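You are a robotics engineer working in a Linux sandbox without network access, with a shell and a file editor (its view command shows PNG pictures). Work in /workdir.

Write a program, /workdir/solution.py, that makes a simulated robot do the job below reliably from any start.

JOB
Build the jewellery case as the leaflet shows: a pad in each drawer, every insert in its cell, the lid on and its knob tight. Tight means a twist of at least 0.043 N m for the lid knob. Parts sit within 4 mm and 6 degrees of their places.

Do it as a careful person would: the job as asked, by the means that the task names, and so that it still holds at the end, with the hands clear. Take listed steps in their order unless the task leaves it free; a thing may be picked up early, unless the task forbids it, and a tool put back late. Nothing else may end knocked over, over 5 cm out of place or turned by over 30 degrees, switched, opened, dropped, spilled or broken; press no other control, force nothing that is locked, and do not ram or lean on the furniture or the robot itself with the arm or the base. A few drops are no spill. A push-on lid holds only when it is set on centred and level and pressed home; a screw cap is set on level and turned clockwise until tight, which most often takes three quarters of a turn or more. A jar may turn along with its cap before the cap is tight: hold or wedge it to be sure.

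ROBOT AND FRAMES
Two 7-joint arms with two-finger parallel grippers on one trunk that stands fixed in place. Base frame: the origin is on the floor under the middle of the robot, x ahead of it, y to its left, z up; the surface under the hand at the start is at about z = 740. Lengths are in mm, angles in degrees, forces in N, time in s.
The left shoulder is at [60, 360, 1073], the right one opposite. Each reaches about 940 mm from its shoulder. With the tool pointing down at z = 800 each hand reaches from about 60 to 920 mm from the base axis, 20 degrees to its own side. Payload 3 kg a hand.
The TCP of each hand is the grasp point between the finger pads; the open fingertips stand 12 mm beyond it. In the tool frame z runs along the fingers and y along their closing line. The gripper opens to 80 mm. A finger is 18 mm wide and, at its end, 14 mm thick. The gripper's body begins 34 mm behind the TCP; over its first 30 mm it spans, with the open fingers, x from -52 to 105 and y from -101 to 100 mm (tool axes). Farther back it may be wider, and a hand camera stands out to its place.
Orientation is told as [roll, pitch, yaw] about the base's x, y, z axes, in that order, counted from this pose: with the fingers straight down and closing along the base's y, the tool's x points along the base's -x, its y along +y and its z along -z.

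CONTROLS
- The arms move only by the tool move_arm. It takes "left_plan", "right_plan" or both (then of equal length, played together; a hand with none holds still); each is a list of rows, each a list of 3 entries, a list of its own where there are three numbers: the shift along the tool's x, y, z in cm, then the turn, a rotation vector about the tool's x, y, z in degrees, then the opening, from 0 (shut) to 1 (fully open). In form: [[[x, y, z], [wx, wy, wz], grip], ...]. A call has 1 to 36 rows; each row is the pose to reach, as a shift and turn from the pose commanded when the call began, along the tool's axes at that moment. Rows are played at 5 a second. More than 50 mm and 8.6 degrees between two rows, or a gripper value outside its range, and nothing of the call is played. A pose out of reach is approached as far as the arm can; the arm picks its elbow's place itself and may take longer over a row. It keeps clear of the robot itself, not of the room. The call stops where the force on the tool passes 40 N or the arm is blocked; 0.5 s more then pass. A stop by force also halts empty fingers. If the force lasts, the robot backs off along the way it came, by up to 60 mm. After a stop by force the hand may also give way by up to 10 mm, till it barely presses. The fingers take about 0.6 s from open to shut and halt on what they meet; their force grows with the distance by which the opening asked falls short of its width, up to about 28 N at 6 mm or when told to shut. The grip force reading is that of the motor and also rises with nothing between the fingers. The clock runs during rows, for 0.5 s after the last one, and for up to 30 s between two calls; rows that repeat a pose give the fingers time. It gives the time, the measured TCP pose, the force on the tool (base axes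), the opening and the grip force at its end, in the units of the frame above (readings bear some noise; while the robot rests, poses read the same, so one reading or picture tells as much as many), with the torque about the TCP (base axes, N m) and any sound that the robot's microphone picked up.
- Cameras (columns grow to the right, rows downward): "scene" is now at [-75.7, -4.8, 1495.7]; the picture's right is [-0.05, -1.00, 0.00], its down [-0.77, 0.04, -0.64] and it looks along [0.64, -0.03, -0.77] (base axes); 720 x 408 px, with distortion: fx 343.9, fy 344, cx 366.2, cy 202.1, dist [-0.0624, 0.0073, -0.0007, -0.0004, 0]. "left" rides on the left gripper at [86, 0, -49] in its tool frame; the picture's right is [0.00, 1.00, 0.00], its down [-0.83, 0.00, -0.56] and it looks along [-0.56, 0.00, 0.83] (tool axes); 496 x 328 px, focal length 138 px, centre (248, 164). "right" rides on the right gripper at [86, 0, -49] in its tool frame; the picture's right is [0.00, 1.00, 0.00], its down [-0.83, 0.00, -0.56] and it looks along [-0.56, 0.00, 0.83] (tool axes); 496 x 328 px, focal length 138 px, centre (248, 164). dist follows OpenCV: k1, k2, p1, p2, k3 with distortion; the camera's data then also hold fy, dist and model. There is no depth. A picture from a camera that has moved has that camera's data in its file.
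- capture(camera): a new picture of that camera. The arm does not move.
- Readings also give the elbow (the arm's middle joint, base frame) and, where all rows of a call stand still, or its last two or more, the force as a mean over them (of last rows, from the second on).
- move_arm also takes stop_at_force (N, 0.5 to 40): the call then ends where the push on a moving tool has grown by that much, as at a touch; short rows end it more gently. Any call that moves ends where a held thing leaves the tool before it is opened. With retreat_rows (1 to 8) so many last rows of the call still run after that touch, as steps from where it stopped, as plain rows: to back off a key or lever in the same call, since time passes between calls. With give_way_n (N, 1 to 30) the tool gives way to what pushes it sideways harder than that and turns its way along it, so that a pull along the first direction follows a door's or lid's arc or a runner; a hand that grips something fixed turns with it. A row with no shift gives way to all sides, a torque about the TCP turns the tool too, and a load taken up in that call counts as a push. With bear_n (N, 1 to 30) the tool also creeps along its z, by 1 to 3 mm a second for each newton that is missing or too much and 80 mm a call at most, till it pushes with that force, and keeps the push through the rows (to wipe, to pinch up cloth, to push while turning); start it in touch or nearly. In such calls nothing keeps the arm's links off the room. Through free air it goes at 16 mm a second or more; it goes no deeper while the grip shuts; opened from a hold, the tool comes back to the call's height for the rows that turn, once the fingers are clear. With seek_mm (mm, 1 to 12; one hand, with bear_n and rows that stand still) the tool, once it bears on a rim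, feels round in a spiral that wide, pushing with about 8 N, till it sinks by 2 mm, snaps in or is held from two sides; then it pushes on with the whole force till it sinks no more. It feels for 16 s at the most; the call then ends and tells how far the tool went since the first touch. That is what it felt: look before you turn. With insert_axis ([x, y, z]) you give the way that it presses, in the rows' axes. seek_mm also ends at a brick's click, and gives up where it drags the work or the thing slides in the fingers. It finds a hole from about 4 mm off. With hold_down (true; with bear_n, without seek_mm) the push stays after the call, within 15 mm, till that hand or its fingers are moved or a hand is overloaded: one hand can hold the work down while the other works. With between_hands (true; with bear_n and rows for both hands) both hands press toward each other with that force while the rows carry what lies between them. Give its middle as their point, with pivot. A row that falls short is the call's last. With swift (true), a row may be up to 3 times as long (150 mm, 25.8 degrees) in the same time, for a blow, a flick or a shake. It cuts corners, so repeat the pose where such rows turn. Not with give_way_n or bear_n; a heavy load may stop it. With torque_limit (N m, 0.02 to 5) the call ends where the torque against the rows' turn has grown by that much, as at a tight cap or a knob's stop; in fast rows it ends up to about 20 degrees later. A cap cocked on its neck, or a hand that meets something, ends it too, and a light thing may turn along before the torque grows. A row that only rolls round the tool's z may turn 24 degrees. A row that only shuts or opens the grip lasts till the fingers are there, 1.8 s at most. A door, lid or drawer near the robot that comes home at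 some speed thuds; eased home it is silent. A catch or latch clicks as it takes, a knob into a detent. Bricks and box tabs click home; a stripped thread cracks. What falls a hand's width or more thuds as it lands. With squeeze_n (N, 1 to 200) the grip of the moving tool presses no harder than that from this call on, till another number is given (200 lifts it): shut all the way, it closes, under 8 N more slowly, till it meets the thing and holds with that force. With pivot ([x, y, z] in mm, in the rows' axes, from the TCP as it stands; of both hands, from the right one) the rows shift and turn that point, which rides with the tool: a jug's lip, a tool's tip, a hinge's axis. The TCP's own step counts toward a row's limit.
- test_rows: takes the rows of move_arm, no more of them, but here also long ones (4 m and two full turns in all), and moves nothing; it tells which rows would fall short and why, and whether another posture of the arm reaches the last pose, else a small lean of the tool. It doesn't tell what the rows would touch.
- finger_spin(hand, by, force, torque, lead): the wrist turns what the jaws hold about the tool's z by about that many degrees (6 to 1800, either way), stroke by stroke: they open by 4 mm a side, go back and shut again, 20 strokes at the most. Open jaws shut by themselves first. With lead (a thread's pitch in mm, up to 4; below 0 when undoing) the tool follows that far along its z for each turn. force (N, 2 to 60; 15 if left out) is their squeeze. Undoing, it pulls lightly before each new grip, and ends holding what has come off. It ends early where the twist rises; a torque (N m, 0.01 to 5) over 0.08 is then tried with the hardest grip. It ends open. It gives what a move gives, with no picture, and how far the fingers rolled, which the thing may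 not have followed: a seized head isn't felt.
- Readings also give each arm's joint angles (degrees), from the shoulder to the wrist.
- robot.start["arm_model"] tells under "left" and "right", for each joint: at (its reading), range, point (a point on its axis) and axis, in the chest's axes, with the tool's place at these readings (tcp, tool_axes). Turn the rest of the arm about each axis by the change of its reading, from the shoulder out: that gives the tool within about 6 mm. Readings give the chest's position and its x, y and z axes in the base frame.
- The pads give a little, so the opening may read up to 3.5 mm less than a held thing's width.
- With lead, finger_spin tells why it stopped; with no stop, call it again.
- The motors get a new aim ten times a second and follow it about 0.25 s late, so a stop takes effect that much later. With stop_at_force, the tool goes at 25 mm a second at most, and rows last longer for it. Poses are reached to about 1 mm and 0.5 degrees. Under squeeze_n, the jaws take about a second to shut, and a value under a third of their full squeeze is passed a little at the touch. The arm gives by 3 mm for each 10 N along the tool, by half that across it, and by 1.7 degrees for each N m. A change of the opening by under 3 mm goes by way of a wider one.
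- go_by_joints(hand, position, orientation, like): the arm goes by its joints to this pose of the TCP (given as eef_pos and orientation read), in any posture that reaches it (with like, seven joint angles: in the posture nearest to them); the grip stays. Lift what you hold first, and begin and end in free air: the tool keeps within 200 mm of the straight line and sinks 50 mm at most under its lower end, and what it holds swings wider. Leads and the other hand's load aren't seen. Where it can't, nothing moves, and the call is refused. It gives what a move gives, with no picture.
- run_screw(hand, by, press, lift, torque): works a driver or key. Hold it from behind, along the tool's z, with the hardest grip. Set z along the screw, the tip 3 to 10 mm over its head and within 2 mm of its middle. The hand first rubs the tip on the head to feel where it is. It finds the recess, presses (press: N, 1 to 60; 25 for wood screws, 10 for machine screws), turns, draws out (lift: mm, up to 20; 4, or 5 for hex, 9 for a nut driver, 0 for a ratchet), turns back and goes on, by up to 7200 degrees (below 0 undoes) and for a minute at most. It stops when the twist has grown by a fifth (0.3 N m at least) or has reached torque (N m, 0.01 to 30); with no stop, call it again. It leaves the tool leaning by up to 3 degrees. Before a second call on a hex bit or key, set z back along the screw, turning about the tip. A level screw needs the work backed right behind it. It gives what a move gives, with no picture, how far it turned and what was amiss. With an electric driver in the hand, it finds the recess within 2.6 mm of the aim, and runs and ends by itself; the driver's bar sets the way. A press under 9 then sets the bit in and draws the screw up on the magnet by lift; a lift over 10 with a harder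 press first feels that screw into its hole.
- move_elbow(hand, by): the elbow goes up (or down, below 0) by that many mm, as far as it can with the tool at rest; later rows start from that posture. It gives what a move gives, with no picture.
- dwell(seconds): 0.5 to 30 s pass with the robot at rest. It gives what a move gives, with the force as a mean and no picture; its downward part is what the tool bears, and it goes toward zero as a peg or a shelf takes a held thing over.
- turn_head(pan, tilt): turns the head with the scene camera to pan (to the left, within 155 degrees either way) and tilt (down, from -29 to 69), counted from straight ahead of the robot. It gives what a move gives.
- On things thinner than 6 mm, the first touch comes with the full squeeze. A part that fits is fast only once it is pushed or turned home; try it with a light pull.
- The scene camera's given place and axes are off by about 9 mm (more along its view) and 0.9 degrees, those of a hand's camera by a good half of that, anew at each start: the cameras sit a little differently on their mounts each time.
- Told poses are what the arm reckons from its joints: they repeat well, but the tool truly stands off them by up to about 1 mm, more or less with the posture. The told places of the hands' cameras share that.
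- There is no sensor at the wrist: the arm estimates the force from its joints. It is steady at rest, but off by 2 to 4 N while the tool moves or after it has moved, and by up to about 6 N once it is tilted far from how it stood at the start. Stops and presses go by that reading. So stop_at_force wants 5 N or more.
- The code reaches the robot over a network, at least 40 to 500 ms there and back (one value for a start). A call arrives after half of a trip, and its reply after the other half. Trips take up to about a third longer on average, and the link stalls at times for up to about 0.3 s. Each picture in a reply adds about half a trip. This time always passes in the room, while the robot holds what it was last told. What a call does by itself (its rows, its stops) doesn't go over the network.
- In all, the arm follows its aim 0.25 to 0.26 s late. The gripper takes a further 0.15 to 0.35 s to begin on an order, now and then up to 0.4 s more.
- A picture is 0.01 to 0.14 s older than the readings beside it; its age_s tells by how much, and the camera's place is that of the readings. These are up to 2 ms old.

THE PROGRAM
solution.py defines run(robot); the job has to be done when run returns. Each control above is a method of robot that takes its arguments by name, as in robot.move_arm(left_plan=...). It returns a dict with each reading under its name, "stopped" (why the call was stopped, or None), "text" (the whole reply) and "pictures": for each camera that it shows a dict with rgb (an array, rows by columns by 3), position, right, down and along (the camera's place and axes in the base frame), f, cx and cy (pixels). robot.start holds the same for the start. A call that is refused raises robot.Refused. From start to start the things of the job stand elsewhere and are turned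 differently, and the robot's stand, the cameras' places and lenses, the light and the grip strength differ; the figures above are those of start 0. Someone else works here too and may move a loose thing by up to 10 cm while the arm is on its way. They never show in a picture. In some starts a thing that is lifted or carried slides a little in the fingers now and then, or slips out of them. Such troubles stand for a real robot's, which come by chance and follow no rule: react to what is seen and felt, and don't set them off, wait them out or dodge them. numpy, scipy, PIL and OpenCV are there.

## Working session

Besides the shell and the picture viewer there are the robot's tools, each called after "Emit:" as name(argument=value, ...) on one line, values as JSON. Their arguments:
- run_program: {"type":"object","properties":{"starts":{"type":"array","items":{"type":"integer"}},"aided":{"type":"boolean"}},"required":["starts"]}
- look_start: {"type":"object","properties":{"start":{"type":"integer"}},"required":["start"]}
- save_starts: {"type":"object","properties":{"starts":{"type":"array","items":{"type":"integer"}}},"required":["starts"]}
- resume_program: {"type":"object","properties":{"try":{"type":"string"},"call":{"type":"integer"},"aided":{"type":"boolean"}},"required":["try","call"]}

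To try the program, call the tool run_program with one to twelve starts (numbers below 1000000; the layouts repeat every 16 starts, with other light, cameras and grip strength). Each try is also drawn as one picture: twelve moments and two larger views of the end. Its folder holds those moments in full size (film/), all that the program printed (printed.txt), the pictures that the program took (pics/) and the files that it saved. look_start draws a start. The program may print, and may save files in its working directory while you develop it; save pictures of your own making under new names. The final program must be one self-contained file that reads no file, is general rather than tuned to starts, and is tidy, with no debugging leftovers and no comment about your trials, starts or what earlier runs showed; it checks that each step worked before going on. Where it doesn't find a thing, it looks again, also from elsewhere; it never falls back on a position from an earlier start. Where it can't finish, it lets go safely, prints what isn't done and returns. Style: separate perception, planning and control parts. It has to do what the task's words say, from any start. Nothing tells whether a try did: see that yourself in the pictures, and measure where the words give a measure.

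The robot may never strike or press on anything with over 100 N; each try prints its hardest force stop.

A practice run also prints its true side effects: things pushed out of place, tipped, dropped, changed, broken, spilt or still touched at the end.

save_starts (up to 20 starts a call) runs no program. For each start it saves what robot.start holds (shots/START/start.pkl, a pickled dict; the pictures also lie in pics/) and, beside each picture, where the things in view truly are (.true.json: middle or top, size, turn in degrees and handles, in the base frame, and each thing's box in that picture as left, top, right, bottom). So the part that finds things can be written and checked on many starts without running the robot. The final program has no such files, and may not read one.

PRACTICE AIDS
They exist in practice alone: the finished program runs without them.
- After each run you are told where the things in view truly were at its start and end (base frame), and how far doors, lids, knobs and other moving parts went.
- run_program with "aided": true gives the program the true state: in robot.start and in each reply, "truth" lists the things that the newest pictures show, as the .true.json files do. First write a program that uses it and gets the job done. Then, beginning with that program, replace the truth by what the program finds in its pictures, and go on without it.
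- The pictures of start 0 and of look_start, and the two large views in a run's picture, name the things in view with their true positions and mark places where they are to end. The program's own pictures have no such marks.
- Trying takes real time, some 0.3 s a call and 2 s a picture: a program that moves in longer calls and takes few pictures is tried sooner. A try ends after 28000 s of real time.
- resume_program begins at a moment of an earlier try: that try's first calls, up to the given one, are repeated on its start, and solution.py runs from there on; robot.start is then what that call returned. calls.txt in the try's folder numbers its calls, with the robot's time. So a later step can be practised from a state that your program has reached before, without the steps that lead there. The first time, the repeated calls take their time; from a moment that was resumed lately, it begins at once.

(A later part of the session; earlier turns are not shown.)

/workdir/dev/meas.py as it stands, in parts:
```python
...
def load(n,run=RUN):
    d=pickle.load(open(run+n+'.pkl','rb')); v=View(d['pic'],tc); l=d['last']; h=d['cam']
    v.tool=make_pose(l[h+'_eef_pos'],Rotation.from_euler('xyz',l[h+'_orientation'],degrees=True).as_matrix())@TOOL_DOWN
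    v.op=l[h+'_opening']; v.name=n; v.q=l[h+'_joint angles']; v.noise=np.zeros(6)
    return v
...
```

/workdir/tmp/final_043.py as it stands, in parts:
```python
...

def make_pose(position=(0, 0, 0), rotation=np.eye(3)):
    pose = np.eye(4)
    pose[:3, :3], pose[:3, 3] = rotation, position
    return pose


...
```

View /workdir/tmp/o.png

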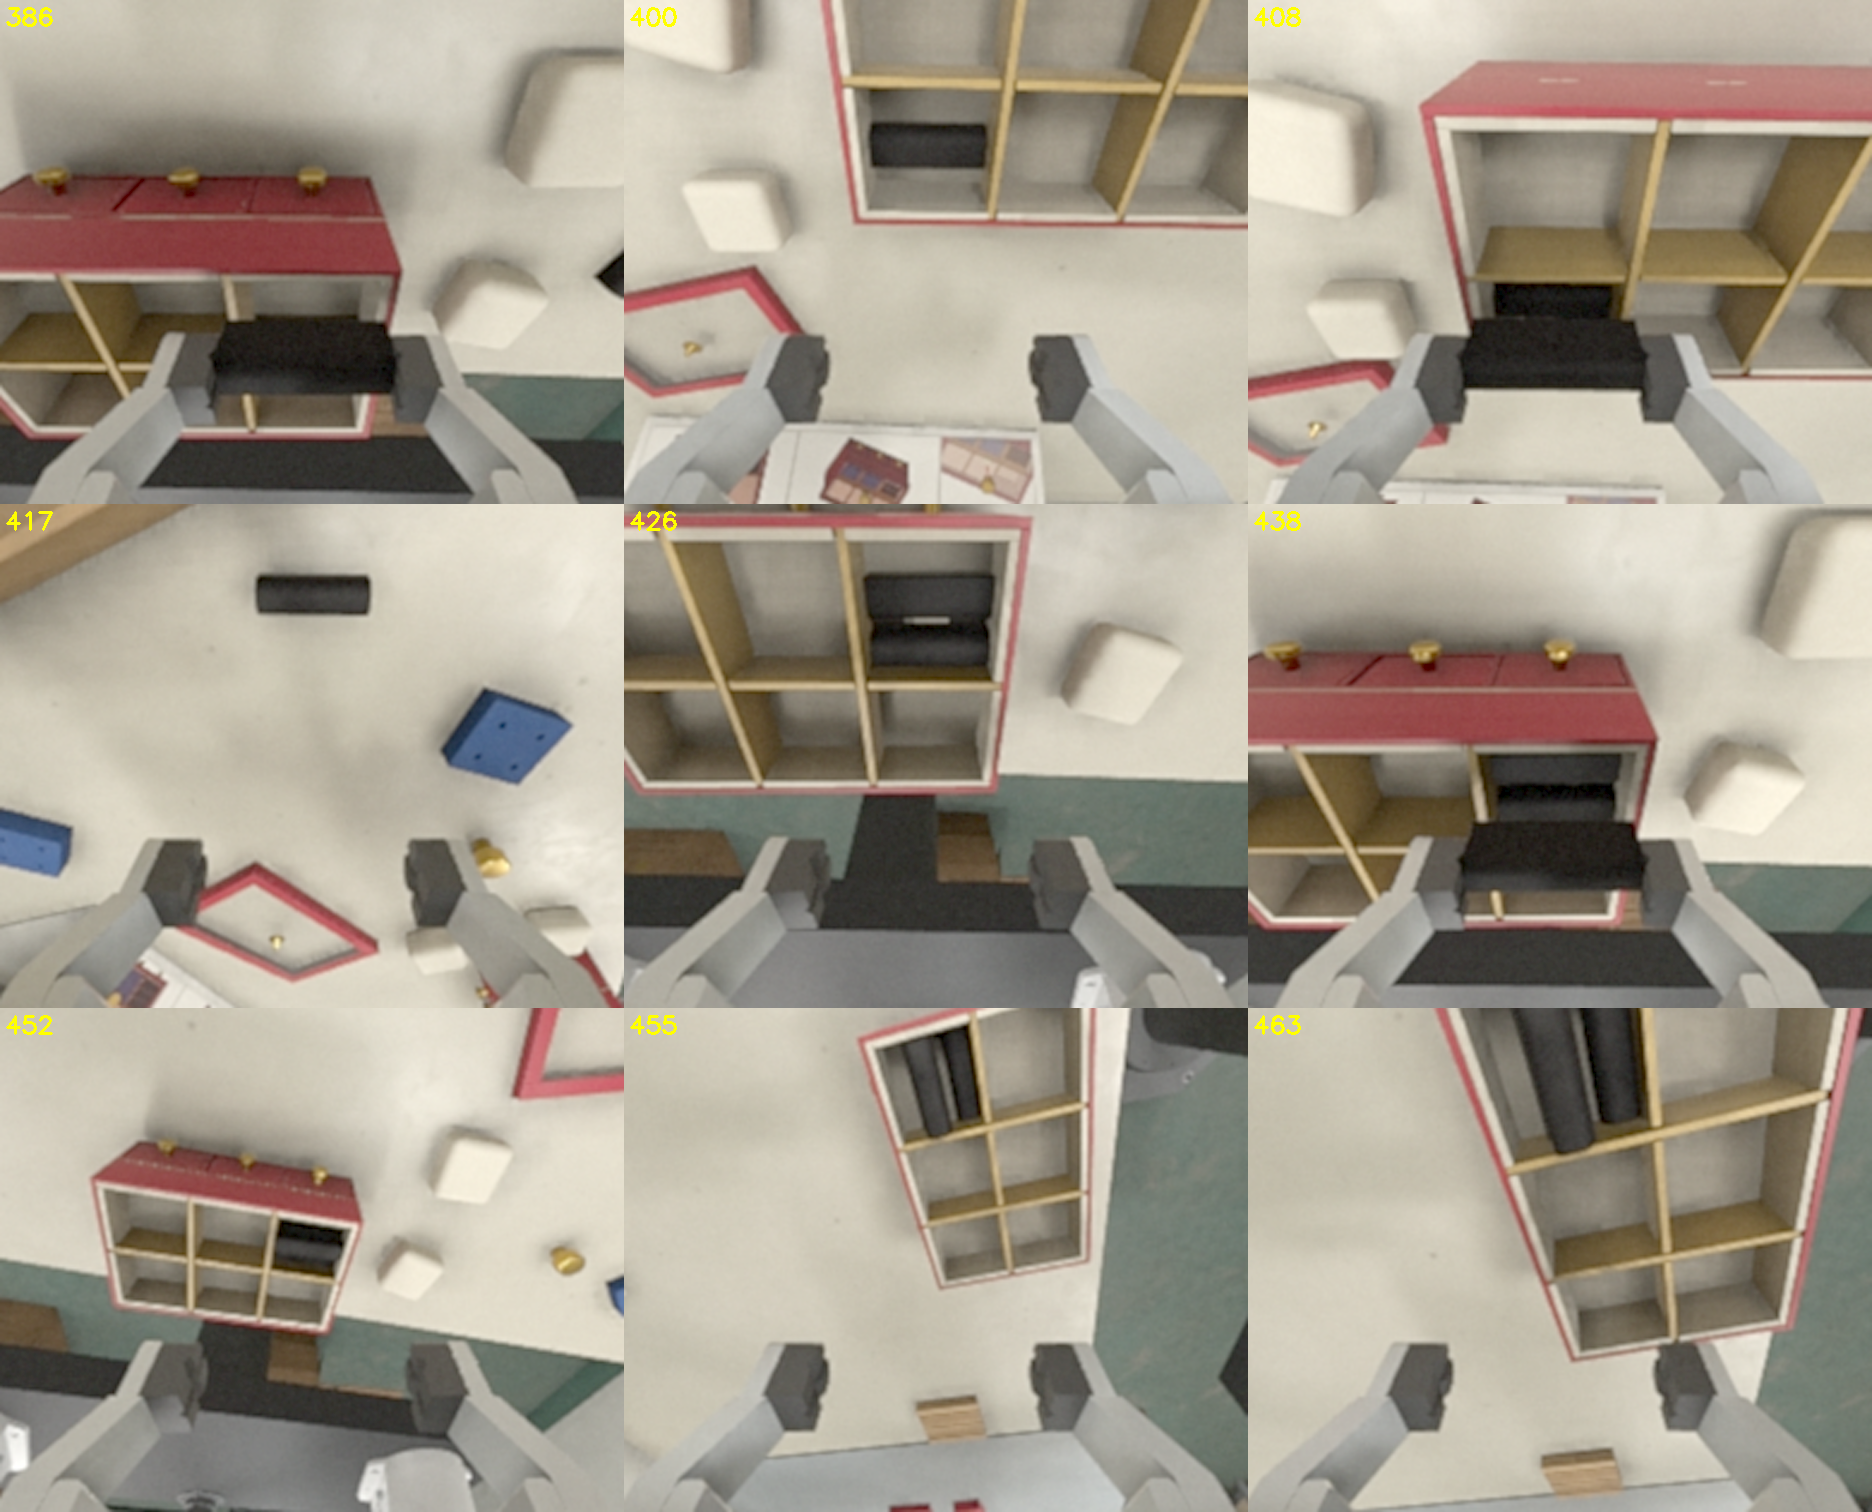

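```bash
cd /workdir; cat runs/0{28,29,30,31,32,33,34,35,36,37}_*/log.txt 2>/dev/null | grep "feel \[ *-\?0\. *-\?0\. *-36\.\]" | python -c "
import sys,re,collections
c=collections.Counter()
for l in sys.stdin:
    v=re.findall(r'\[([^\]]*)\]',l); c[(round(float(v[2].split()[2])),l.split()[-1])]+=1
print(sorted(c.items()))"
cat runs/0{30,31,32,33,34,35,36,37}_*/log.txt | grep "excess ring" | awk '{print $NF}' | sort -n | awk '{a[NR]=$1} END{print NR, a[1],a[2],a[3],a[int(NR/2)],a[NR-3],a[NR-2],a[NR-1],a[NR]}'
python - <<'E'
import cv2, numpy as np
ims=[]
for n,(x,y) in (("400",(245,131)),("426",(245,112)),("463",(250,92)),("386",(245,220))):
    im=cv2.imread(f"runs/043_start159/pics/{n}_right.png")[y-36:y+36,x-48:x+48]; im=cv2.resize(im,None,fx=6,fy=6,interpolation=cv2.INTER_CUBIC); im=(255*np.clip(im/110.,0,1)**0.7).astype(np.uint8); cv2.putText(im,n,(5,25),0,0.8,(0,0,255),2); ims.append(im)
cv2.imwrite("tmp/o.png",np.vstack([np.hstack(ims[:2]),np.hstack(ims[2:])]))
E
```

```text
[((-37, 'False'), 6), ((-36, 'False'), 53), ((-35, 'False'), 11), ((-33, 'False'), 1), ((-33, 'True'), 5), ((-32, 'False'), 2), ((-32, 'True'), 9)]
178 -1.22 -0.60 -0.45 0.89 1.47 1.57 1.58 6.38
```

View /workdir/tmp/o.png

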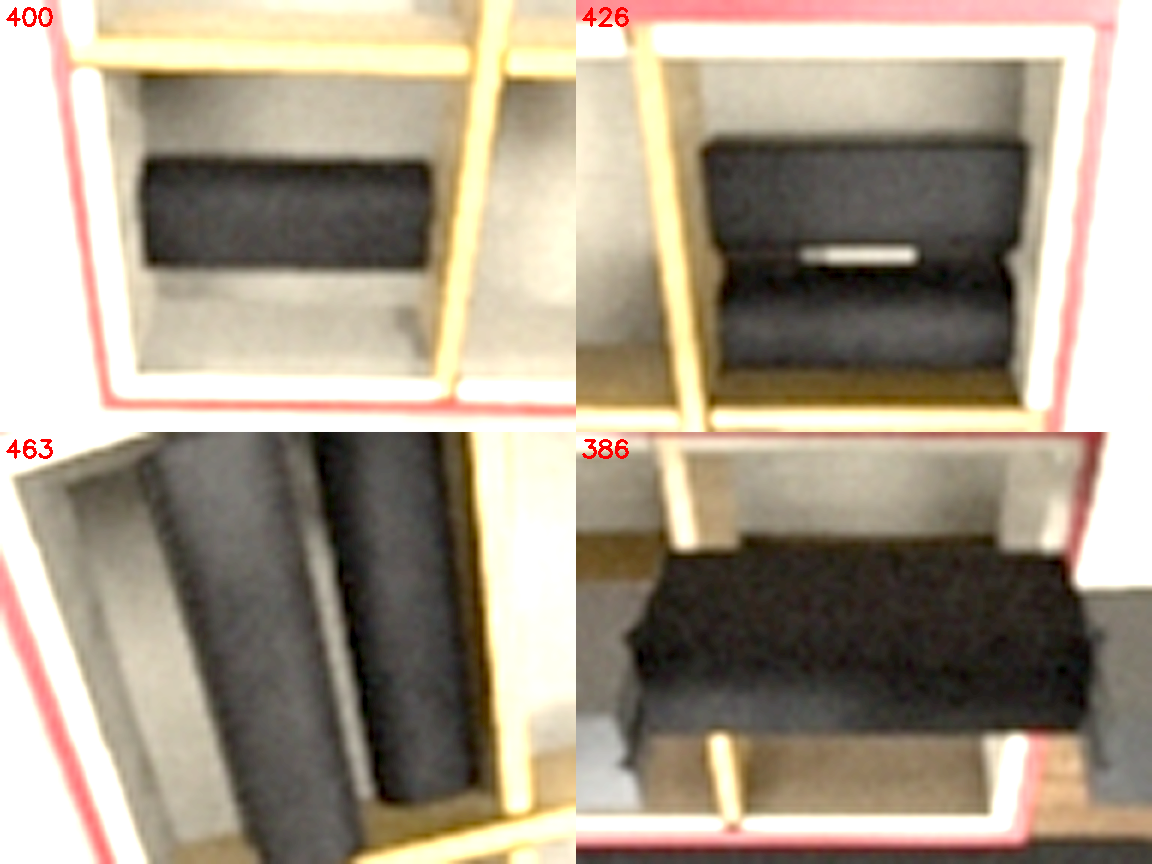

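```bash
cd /workdir; for f in runs/0{30,31,32,33,34,35,36,37}_*/log.txt; do grep -A1 -H "feel \[ *-\?0\. *-\?0\. *-36\.\]" $f | cut -c6-130 | paste - - | sed 's/runs.[^ ]*//2; s/log.txt//g' ; done | grep -v "\-3[567]\.[0-9]*\] \[[^]]*\] False" | cut -c1-220 | head -30; echo; for s in 152 153 154 155 156 157 158 159 160 161 162 163; do ls runs/043_start$s/ | tr '\n' ' '; break; done
```

```text
030_start82/:[78 197] feel [  0.   0. -36.] [ -0.3   0.9 -32.4] [-0.5  0.3  0.7] True	030_start82/-[78 197] excess drawer pad 0.60
030_start82/-[355 748] feel [-9.1  -0.15 -0.  ] [-8.8 -0.2  0.4] [2.  0.4 0.7] False	
030_start86/:[52 143] feel [  0.   0. -36.] [  0.3   0.2 -32.3] [0.2 1.  2. ] True	030_start86/-[52 143] excess drawer pad 0.70
030_start86/-[297 623] feel [-0.02  9.1  -0.  ] [0.7 8.6 0.8] [ 0.1 -0.3 -1.1] False	
030_start87/:[126 335] feel [  0.   0. -36.] [  0.3  -0.6 -32.6] [-0.6 -1.3 -1.9] True	030_start87/-[126 335] excess drawer pad 0.40
030_start87/-[685 1806] feel [ 2.48 -8.76 -0.  ] [ 3.  -8.3  0.3] [-0.5  0.7 -0.3] False	
032_start100/:[125 275] feel [  0.   0. -36.] [  0.3  -0.4 -32.9] [-1.7  0.9  0.5] True	032_start100/-[125 275] excess drawer pad 0.10
032_start100/-[341 682] feel [ 9.1   0.08 -0.  ] [8.3 0.  0. ] [-2.9  0.3  0.5] False	
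032_start101/:[110 270] feel [  0.   0. -36.] [  0.5  -0.3 -32.3] [-0.1 -0.8  1.6] True	032_start101/-[110 270] excess drawer pad 0.70
032_start101/-[328 724] feel [ 2.34  8.79 -0.  ] [2.7 8.5 0. ] [-0.3 -1.2 -0.6] False	
032_start102/:[50 133] feel [  0.   0. -36.] [ -0.2  -0.8 -32.2] [ 0.4 -0.5  0.4] True	032_start102/-[50 133] excess drawer pad 0.80
032_start102/-[294 593] feel [-0.13  9.1  -0.  ] [0.1 8.5 0.2] [ 0.4 -0.2 -0.1] False	
032_start104/:[82 196] feel [  0.   0. -36.] [  0.5   0.4 -32.8] [-2.   1.2  5.2] False	032_start104/-[82 196] excess drawer pad 0.20
032_start104/-[307 624] feel [-0.06  9.1  -0.  ] [-0.4  9.  -0.3] [-1.8  0.1  0.5] False	
032_start93/:[145 321] feel [  0.   0. -36.] [  0.2   0.6 -32.1] [-2.1 -0.1  0.3] True	032_start93/-[145 321] excess drawer pad 0.90
032_start93/-[387 796] feel [ 0.   9.1 -0. ] [0. 9. 0.] [-0.9  0.   0.2] False	
032_start94/:[127 307] feel [  0.   0. -36.] [  0.5  -0.1 -32.1] [ 0.7 -0.2  1.4] True	032_start94/-[127 307] excess drawer pad 0.90
032_start94/-[344 726] feel [-6.34 -6.53 -0.  ] [-5.6 -5.9  0.3] [ 0.3  2.7 -0.5] False	
032_start95/:[62 177] feel [  0.   0. -36.] [  0.5   0.6 -32.6] [0.3 0.2 1.2] True	032_start95/-[62 177] excess drawer pad 0.40
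032_start95/-[315 730] feel [ 0.04  9.1  -0.  ] [ 0.2  8.8 -0.4] [-1.8 -1.8  1.3] False	
032_start96/:[113 252] feel [  0.   0. -36.] [  0.    0.  -32.5] [-2.2  2.6  5.2] False	032_start96/-[113 252] excess drawer pad 0.50
032_start96/-[330 667] feel [-6.57  6.29 -0.  ] [-5.7  5.8  0. ] [-1.   0.6  1.8] False	
032_start97/:[292 572] feel [ -0.  -0. -36.] [ -0.3  -0.2 -36. ] [-2.2 -0.3  0.9] False	032_start97/-[293 574] feel [ 4.31  8.02 -0.  ] [ 4.5  8.2 -0.4] [-2.2 -0.9 -0.3] False
033_start105/:[75 193] feel [  0.   0. -36.] [ -0.1  -0.3 -32.5] [ 0.9  2.7 -0.1] True	033_start105/-[75 193] excess drawer pad 0.50
033_start105/-[366 773] feel [ 0.11 -9.1  -0.  ] [-0.7 -9.   0.1] [-0.5  3.7  1.9] False	
033_start112/:[113 253] feel [  0.   0. -36.] [  0.5   0.  -32.8] [-0.7 -0.1  1.3] True	033_start112/-[113 253] excess drawer pad 0.20
033_start112/-[325 660] feel [-6.54  6.32 -0.  ] [-6.4  6.4 -0.3] [-0.6 -1.4  0. ] False	
033_start118/:[40 117] feel [  0.   0. -36.] [ -0.4  -0.5 -32.6] [ 1.4  0.7 -0.6] True	033_start118/-[40 117] excess drawer pad 0.40
033_start118/-[287 621] feel [ 8.72  2.61 -0.  ] [ 8.9  2.5 -0.3] [ 0.  -2.4 -1.1] False	
034_start106/:[433 941] feel [ -0.  -0. -36.] [  0.2   0.1 -36. ] [ 0.3  0.4 -0.7] False	034_start106/-[434 943] feel [-4.72  7.78 -0.  ] [-5.   7.   0.1] [ 1.5 -1.1 -0.4] False

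calls.txt film film.png pics printed.txt solution.py 
```

```bash
cd /workdir; cat > solution.py <<'E'
import numpy as np
def run(robot):
    state = dict(r=robot.start)
    def show(tag):
        r = robot.capture(camera="right"); t = r["truth"]; items = t["things"] if isinstance(t, dict) else t
        print(tag, state["r"]["right_eef_pos"], state["r"]["right_opening"], [(np.round(i["centre"], 1).tolist(), i.get("tilt")) for i in items if i["name"] == "ring roll" and i["centre"][2] > 770])
    def go(x, z, n, g, **k):
        state["r"] = robot.move_arm(right_plan=[[[x * min(i + 1, n) / n / 10, 0, z * min(i + 1, n) / n / 10], [0, 0, 0], g] for i in range(n + 3 * (not k))], **k)
    def z(): return state["r"]["right_eef_pos"][2]
    show("released")
    go(0, z() - 843.3, 1, 55.1 / 80); show("up")
    go(-2.6, 0, 1, 0)
    go(0, 39, 16, 0, stop_at_force=7); show("pressed")
    go(0, z() - 843.3, 1, 0); show("up")
    go(-19.55, z() - 832.6, 1, 0)
    go(0, 36, 8, 0, stop_at_force=7); show("nudge down")
    go(0, -36, 1, 0); show("up")
E
```

```text
(no output)
```

Emit:
resume_program(try="043_start159", call=346, aided=true)

```text
start 159: the program ran to its end; ended at 789 s after 13 calls; force stops 0; side effects: none; picture: runs/044_start159/film.png
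truly, at the start (base frame, mm): jewellery case middle [745.0, -22.0, 774.0], turned -23.0 degrees; small drawer middle [501.0, 86.0, 755.0], turned -93.0 degrees; drawer pad middle [541.0, -19.0, 748.0], turned -50.0 degrees; small drawer middle [618.0, 181.0, 755.0], turned -89.0 degrees; drawer pad middle [720.0, 300.0, 748.0], turned -109.0 degrees; small drawer middle [459.0, 286.0, 755.0], turned -154.0 degrees; drawer pad middle [759.0, 154.0, 748.0], turned 7.0 degrees; long divider middle [587.0, 432.0, 759.0], turned 1.0 degrees; short divider middle [587.0, 400.0, 759.0], turned 1.0 degrees; short divider middle [588.0, 368.0, 759.0], turned 1.0 degrees; ring roll middle [521.0, -235.0, 748.0], turned -17.0 degrees; ring roll middle [651.0, -411.0, 748.0], turned -116.0 degrees; ring roll middle [583.0, -505.0, 748.0], turned 158.0 degrees; watch pillow middle [590.0, -159.0, 753.0], turned -176.0 degrees; stud pad middle [512.0, -394.0, 748.0], turned 140.0 degrees; watch pillow middle [485.0, -156.0, 753.0], turned 168.0 degrees
truly, at the end (base frame, mm): jewellery case middle [498.0, 2.0, 774.0], turned 93.0 degrees; small drawer middle [502.0, 58.0, 759.0], turned 93.0 degrees; drawer pad middle [503.0, -53.0, 754.0], turned -87.0 degrees; small drawer middle [508.0, -53.0, 759.0], turned 93.0 degrees; drawer pad middle [500.0, 1.0, 754.0], turned 93.0 degrees; small drawer middle [505.0, 2.0, 759.0], turned 93.0 degrees; drawer pad middle [497.0, 57.0, 754.0], turned 92.0 degrees; long divider middle [498.0, 2.0, 793.0], turned -88.0 degrees; short divider middle [500.0, -25.0, 793.0], turned -178.0 degrees; short divider middle [497.0, 29.0, 793.0], turned -178.0 degrees; ring roll middle [521.0, -235.0, 748.0], turned -17.0 degrees; ring roll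 middle [529.0, -50.0, 787.0], turned -87.0 degrees; ring roll middle [583.0, -505.0, 748.0], turned 158.0 degrees; watch pillow middle [590.0, -159.0, 753.0], turned -176.0 degrees; stud pad middle [512.0, -394.0, 748.0], turned 140.0 degrees; watch pillow middle [485.0, -156.0, 753.0], turned 168.0 degrees
released [542.0, -48.8, 822.3] 54.7 [([529.0, -50.0, 787.0], 90)]
up [541.7, -48.8, 843.1] 54.7 [([529.0, -50.0, 787.0], 90)]
pressed [539.9, -49.2, 806.1] 0.0 [([529.0, -50.0, 786.0], 90)]
up [539.2, -48.8, 841.4] 0.0 [([529.0, -50.0, 787.0], 90)]
nudge down [519.6, -49.7, 806.3] 0.0 [([529.0, -50.0, 786.0], 90)]
up [519.6, -50.4, 842.2] 0.0 [([529.0, -50.0, 787.0], 90)]
```

```bash
cd /workdir; cp tmp/final_043.py solution.py; ls runs | tail -2
```

```text
043_start163
044_start159
```

```bash
cd /workdir; cmp solution.py tmp/final_043.py && echo same; cat > tmp/rolls.py <<'E'
import cv2, numpy as np, glob, json
C={152:(521,-103,172),153:(499,-37,-6),154:(501,60,93),155:(643,-121,-88),156:(616,-41,-177),157:(556,100,168),158:(600,-59,-77),160:(623,-102,-140),161:(641,99,140),162:(584,39,-92),163:(562,17,-109)}
ims=[]
for s,(x,y,a) in C.items():
    a=np.radians(a); R=np.array([[np.cos(a),-np.sin(a)],[np.sin(a),np.cos(a)]])
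    u,v=np.meshgrid(np.linspace(-90,-15,300),np.linspace(12,-62,296)); P=np.dstack([np.dstack([u,v])@R.T+(x,y),np.full(u.shape,794.)]); c=P[148,150]
    best=[]
    for f in sorted(glob.glob(f"runs/043_start{s}/pics/*.png"))[-18:-4]:
        j=json.load(open(f[:-4]+".json")); d=c-j["position"]; z=d@j["along"]
        if z<20: continue
        px,py=j["f"]*(d@j["right"])/z+j["cx"],j["f"]*(d@j["down"])/z+j["cy"]
        if 40<px<456 and 25<py<190: best.append((np.hypot(*d[:2])/abs(d[2])+z/250,f,j))
    row=[]
    for _,f,j in sorted(best,key=lambda b:b[0])[:2]:
        d=P-j["position"]; z=d@j["along"]; im=cv2.remap(cv2.imread(f),(j["f"]*(d@j["right"])/z+j["cx"]).astype("f"),(j["f"]*(d@j["down"])/z+j["cy"]).astype("f"),cv2.INTER_CUBIC)
        top=np.percentile(im[110:190,110:190],92)*1.7; im=(255*np.clip(im/top,0,1)).astype(np.uint8); cv2.putText(im,f"{s} {f.split('/')[-1][:3]}",(3,18),0,0.6,(0,0,255),2); row.append(im)
    ims+=row+[np.zeros((296,300,3),np.uint8)]*(2-len(row))
ims+=[np.zeros_like(ims[0])]*(-len(ims)%6)
cv2.imwrite("tmp/o.png",np.vstack([np.hstack(ims[i:i+6]) for i in range(0,len(ims),6)]))
E
python tmp/rolls.py; grep -l "excess ring roll -1.22" runs/03*/log.txt
```

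```text
same
runs/032_start98/log.txt
```

View /workdir/tmp/o.png

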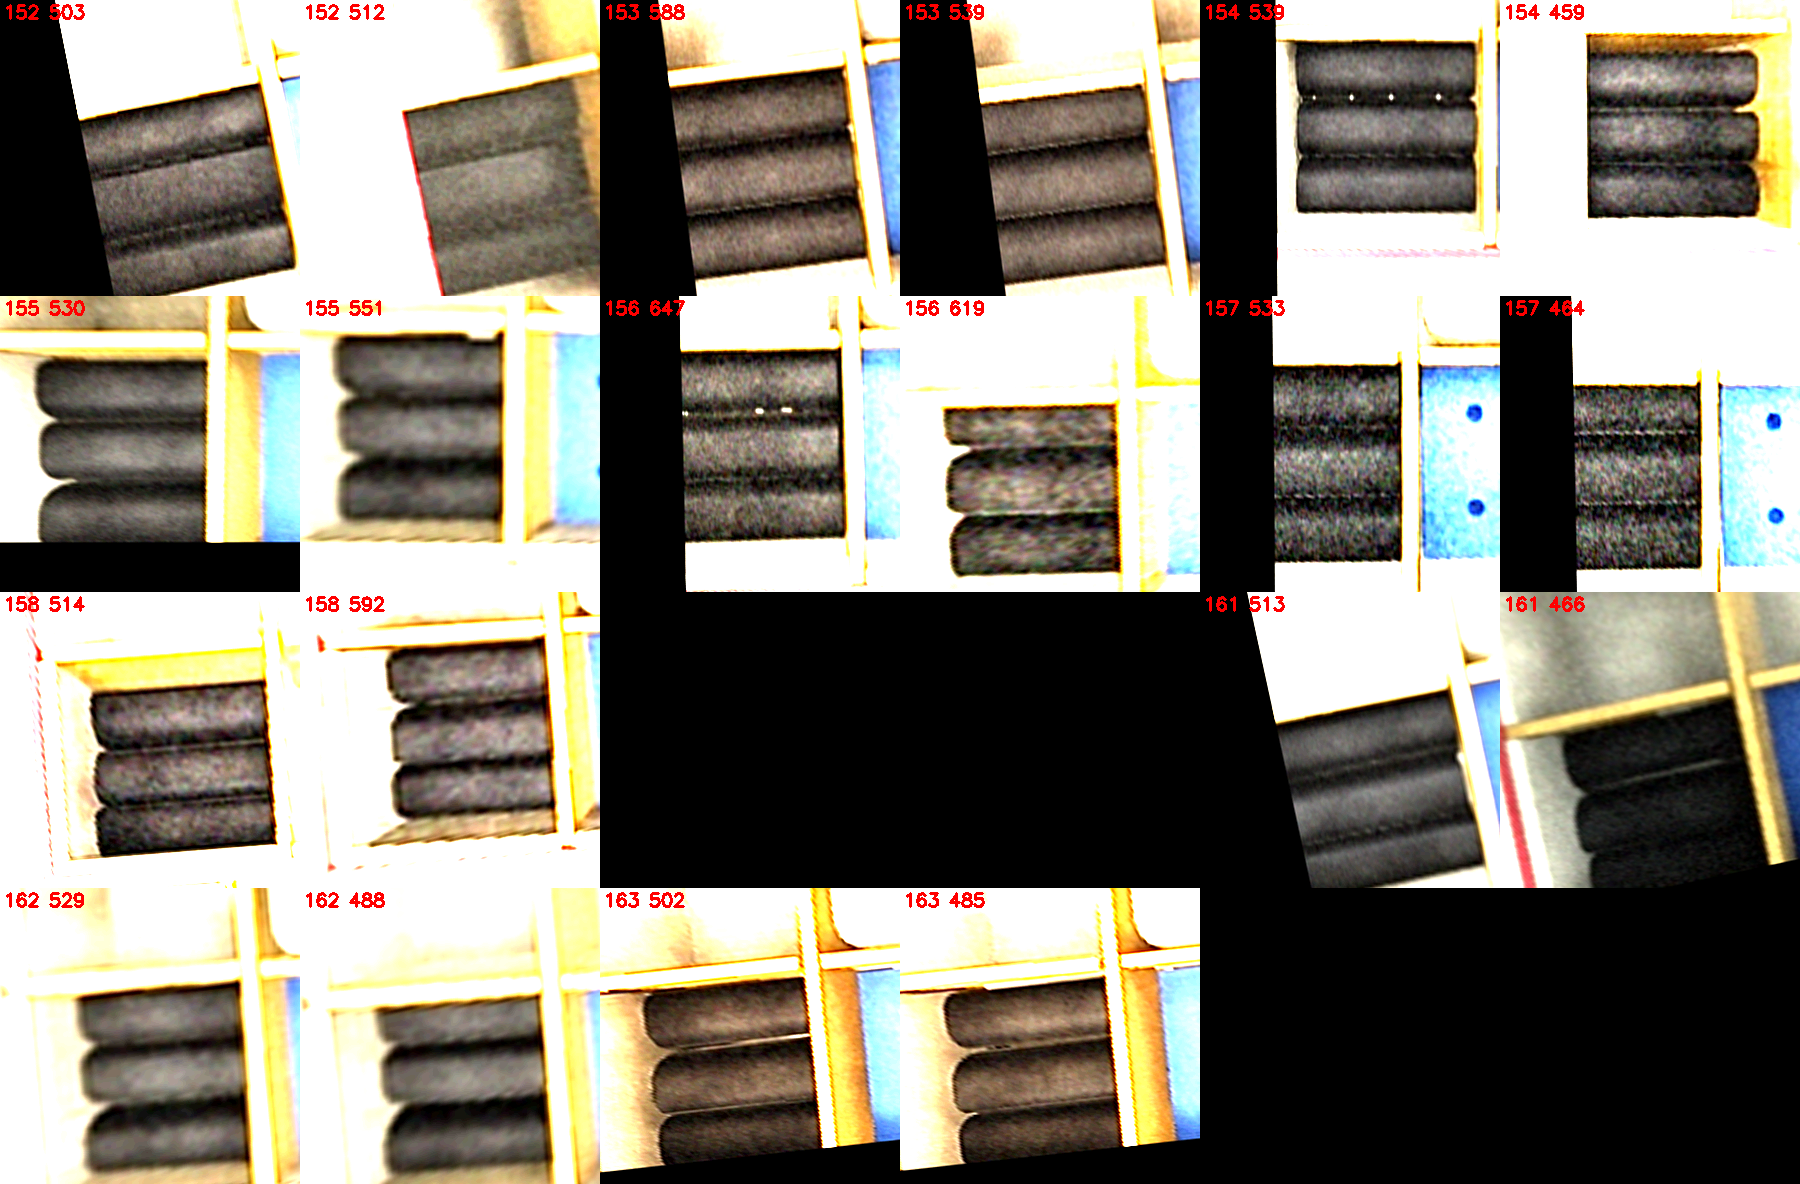

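```bash
cd /workdir; python - <<'E'
import cv2, numpy as np, glob
ims=[]
def add(f,g):
    im=cv2.imread(f)[:280,88:408]; im=(255*(im/255.)**g).astype(np.uint8); cv2.putText(im,f.split('/')[1][-3:]+' '+f.split('/')[-1][:3],(3,14),0,0.5,(0,0,255),1); ims.append(im)
for f in sorted(glob.glob("runs/043_start160/pics/*.png"))[-21:-9]: add(f,0.55)
for s in (153,161):
    for f in sorted(glob.glob(f"runs/043_start{s}/pics/*.png"))[-13:-1:2]: add(f,0.8)
cv2.imwrite("tmp/o.png",np.vstack([np.hstack(ims[i:i+6]) for i in range(0,24,6)]))
E
grep -B7 -A12 "excess ring roll -1.22" runs/032_start98/log.txt | cut -c1-130; grep "excess ring" runs/032_start98/log.txt
```

```text
[465 965] fallen 4.26 0.59 ([550.45  91.9  790.97],169.53)
[467 973] JOINTS left (57,20,-27,129,17,33,-170)
[469 978] JOINTS left (75,37,-44,112,37,45,-64)
[471 980] JOINTS left (75,32,-46,120,35,41,-67)
[473 985] JOINTS left (87,46,-63,119,55,51,32)
[473 985] fallen 8.86 0.54 ([553.18  94.32 797.97],65.83)
[477 999] feel [  0.     0.   -39.28] [ -0.3   0.3 -37.5] [-0.9 -1.3  1.1] True
[477 999] excess ring roll -1.22
[478 1000] CHECKPOINT
[478 1000] fill a stud pad (0.00,right,[ 474.59 -118.53  740.  ])
[479 1003] wound (39.70,40.10,-76.00,110.30,43.30,65.70,1.80)
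[480 1006] unwound left (-7.30,14.30,-19.50,112.80,6.00,53.90,25.90)
[483 1013] JOINTS right (28,34,16,99,-12,46,-40)
[483 1013] standing case 0.91 [ 0.03 -0.41  0.    0.    0.   -0.07] v99
[485 1016] JOINTS right (23,18,8,132,-5,29,-14)
[485 1016] standing stud pad 1.00 [-0.57  0.1   0.   -0.   -0.   -0.23] v100
[487 1019] feel [ -0.85  -0.3  -15.3 ] [ -1.7  -0.6 -15.5] [ 0.7  0.9 -0.2] False
[488 1021] grip stud pad 45.30 45.70 39.00
[490 1026] JOINTS right (25,33,14,108,-12,38,-43)
[490 1026] measure case 0.84 [ 0.3  -0.16 -0.   -0.    0.    0.05] v101
[327 656] excess ring roll 0.71
[352 706] excess ring roll 1.20
[414 841] excess ring roll 6.38
[477 999] excess ring roll -1.22
```

View /workdir/tmp/o.png

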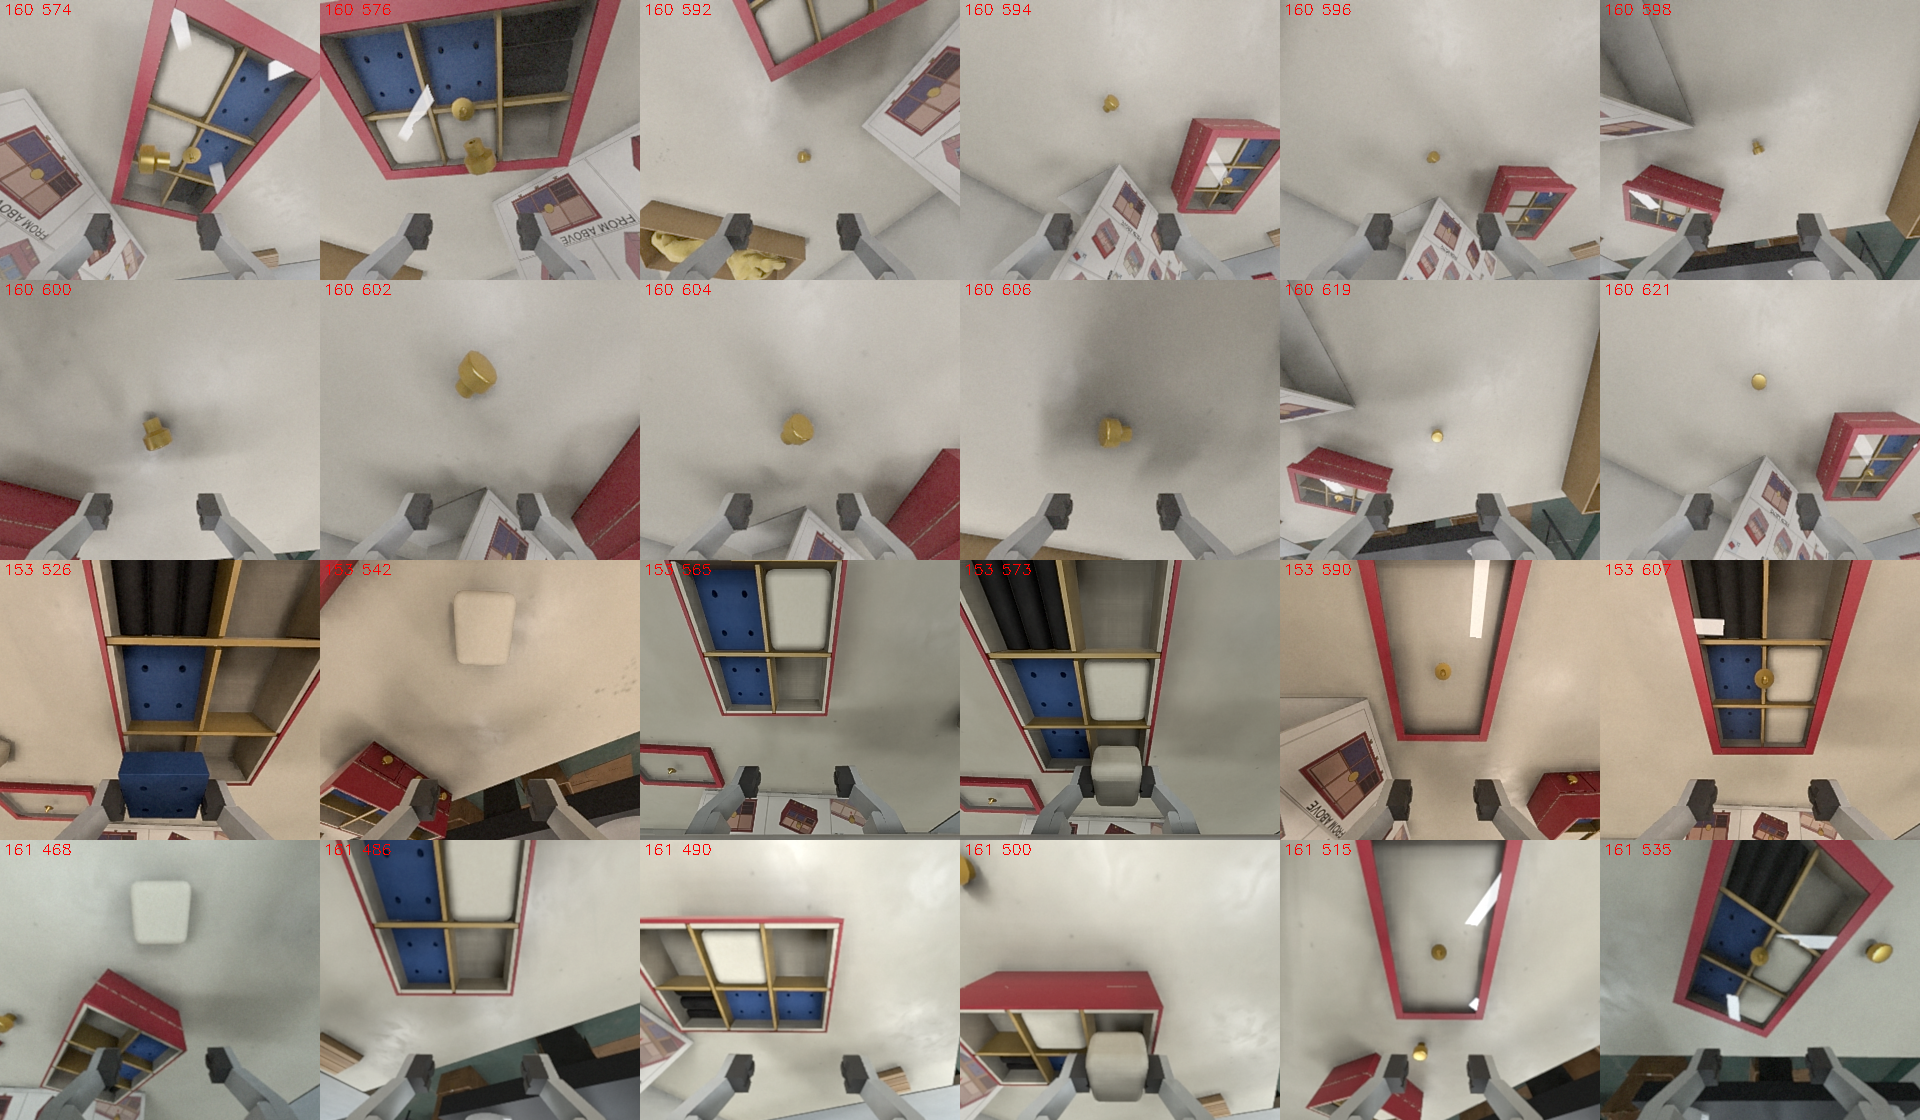

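```bash
cd /workdir; python - <<'E'
import cv2, numpy as np, glob, json, re
ims=[]
def add(f,g=0.7):
    im=cv2.imread(f)[:280,88:408]; im=(255*(im/255.)**g).astype(np.uint8); cv2.putText(im,f.split('/')[1][-3:]+' '+f.split('/')[-1][:3],(3,14),0,0.5,(0,0,255),1); ims.append(im)
for s in range(152,164):
    fs=sorted(glob.glob(f"runs/043_start{s}/pics/*.png")); n=[int(f.split('/')[-1][:3]) for f in fs]; runs=[]; cur=[0]
    for k in range(1,len(n)):
        if n[k]-n[k-1]<=3: cur.append(k)
        else: runs.append(cur); cur=[k]
    runs.append(cur); long=[r for r in runs if len(r)>=7 and n[r[0]]>45]
    print(s,[(n[r[0]],len(r)) for r in long])
    for r in long: add(fs[r[0]-1]); add(fs[r[min(5,len(r)-1)]]); add(fs[r[-1]])
ims+=[np.zeros_like(ims[0])]*(-len(ims)%6)
o=np.vstack([np.hstack(ims[i:i+6]) for i in range(0,len(ims),6)]); cv2.imwrite("tmp/o.png",o); print(o.shape)
E
sed -e 's/^C=.*/C={160:(623,-102,-140)}/; s/\[-18:-4\]/[-48:-22]/; s/\[:2\]:$/[:4]:/; s#tmp/o.png#tmp/o2.png#' tmp/rolls.py > tmp/rolls2.py; python tmp/rolls2.py; python - <<'E'
import cv2, numpy as np, glob, json
a=np.radians(140); front=np.array([np.sin(a),-np.cos(a),0]); c=np.array([641,99,757.])+55*front; best=[]
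for f in sorted(glob.glob("/workdir/runs/043_start161/pics/*.png"))[-34:]:
    j=json.load(open(f[:-4]+".json")); d=c-j["position"]; z=d@j["along"]
    if z>20:
        px,py=j["f"]*(d@j["right"])/z+j["cx"],j["f"]*(d@j["down"])/z+j["cy"]
        if 60<px<436 and 25<py<230: best.append(((d@front)/np.linalg.norm(d),f))
ims=[cv2.resize(cv2.imread(f),(600,397)) for _,f in sorted(best)[:3]]; print([f[-14:] for _,f in sorted(best)[:3]])
cv2.imwrite("/workdir/tmp/o2.png",np.vstack([cv2.imread("/workdir/tmp/o2.png"),np.hstack(ims)]))
E
```

```text
152 []
153 [(318, 8), (356, 8)]
154 [(47, 8)]
155 [(401, 10)]
156 [(308, 8), (457, 7), (491, 10), (613, 10)]
157 []
158 [(212, 9), (413, 18)]
159 [(61, 8), (452, 8), (478, 12)]
160 [(562, 8), (592, 8), (619, 10)]
161 []
162 [(402, 10)]
163 []
(2520, 1920, 3)
['s/356_left.png', 's/414_left.png', 's/382_left.png']
```

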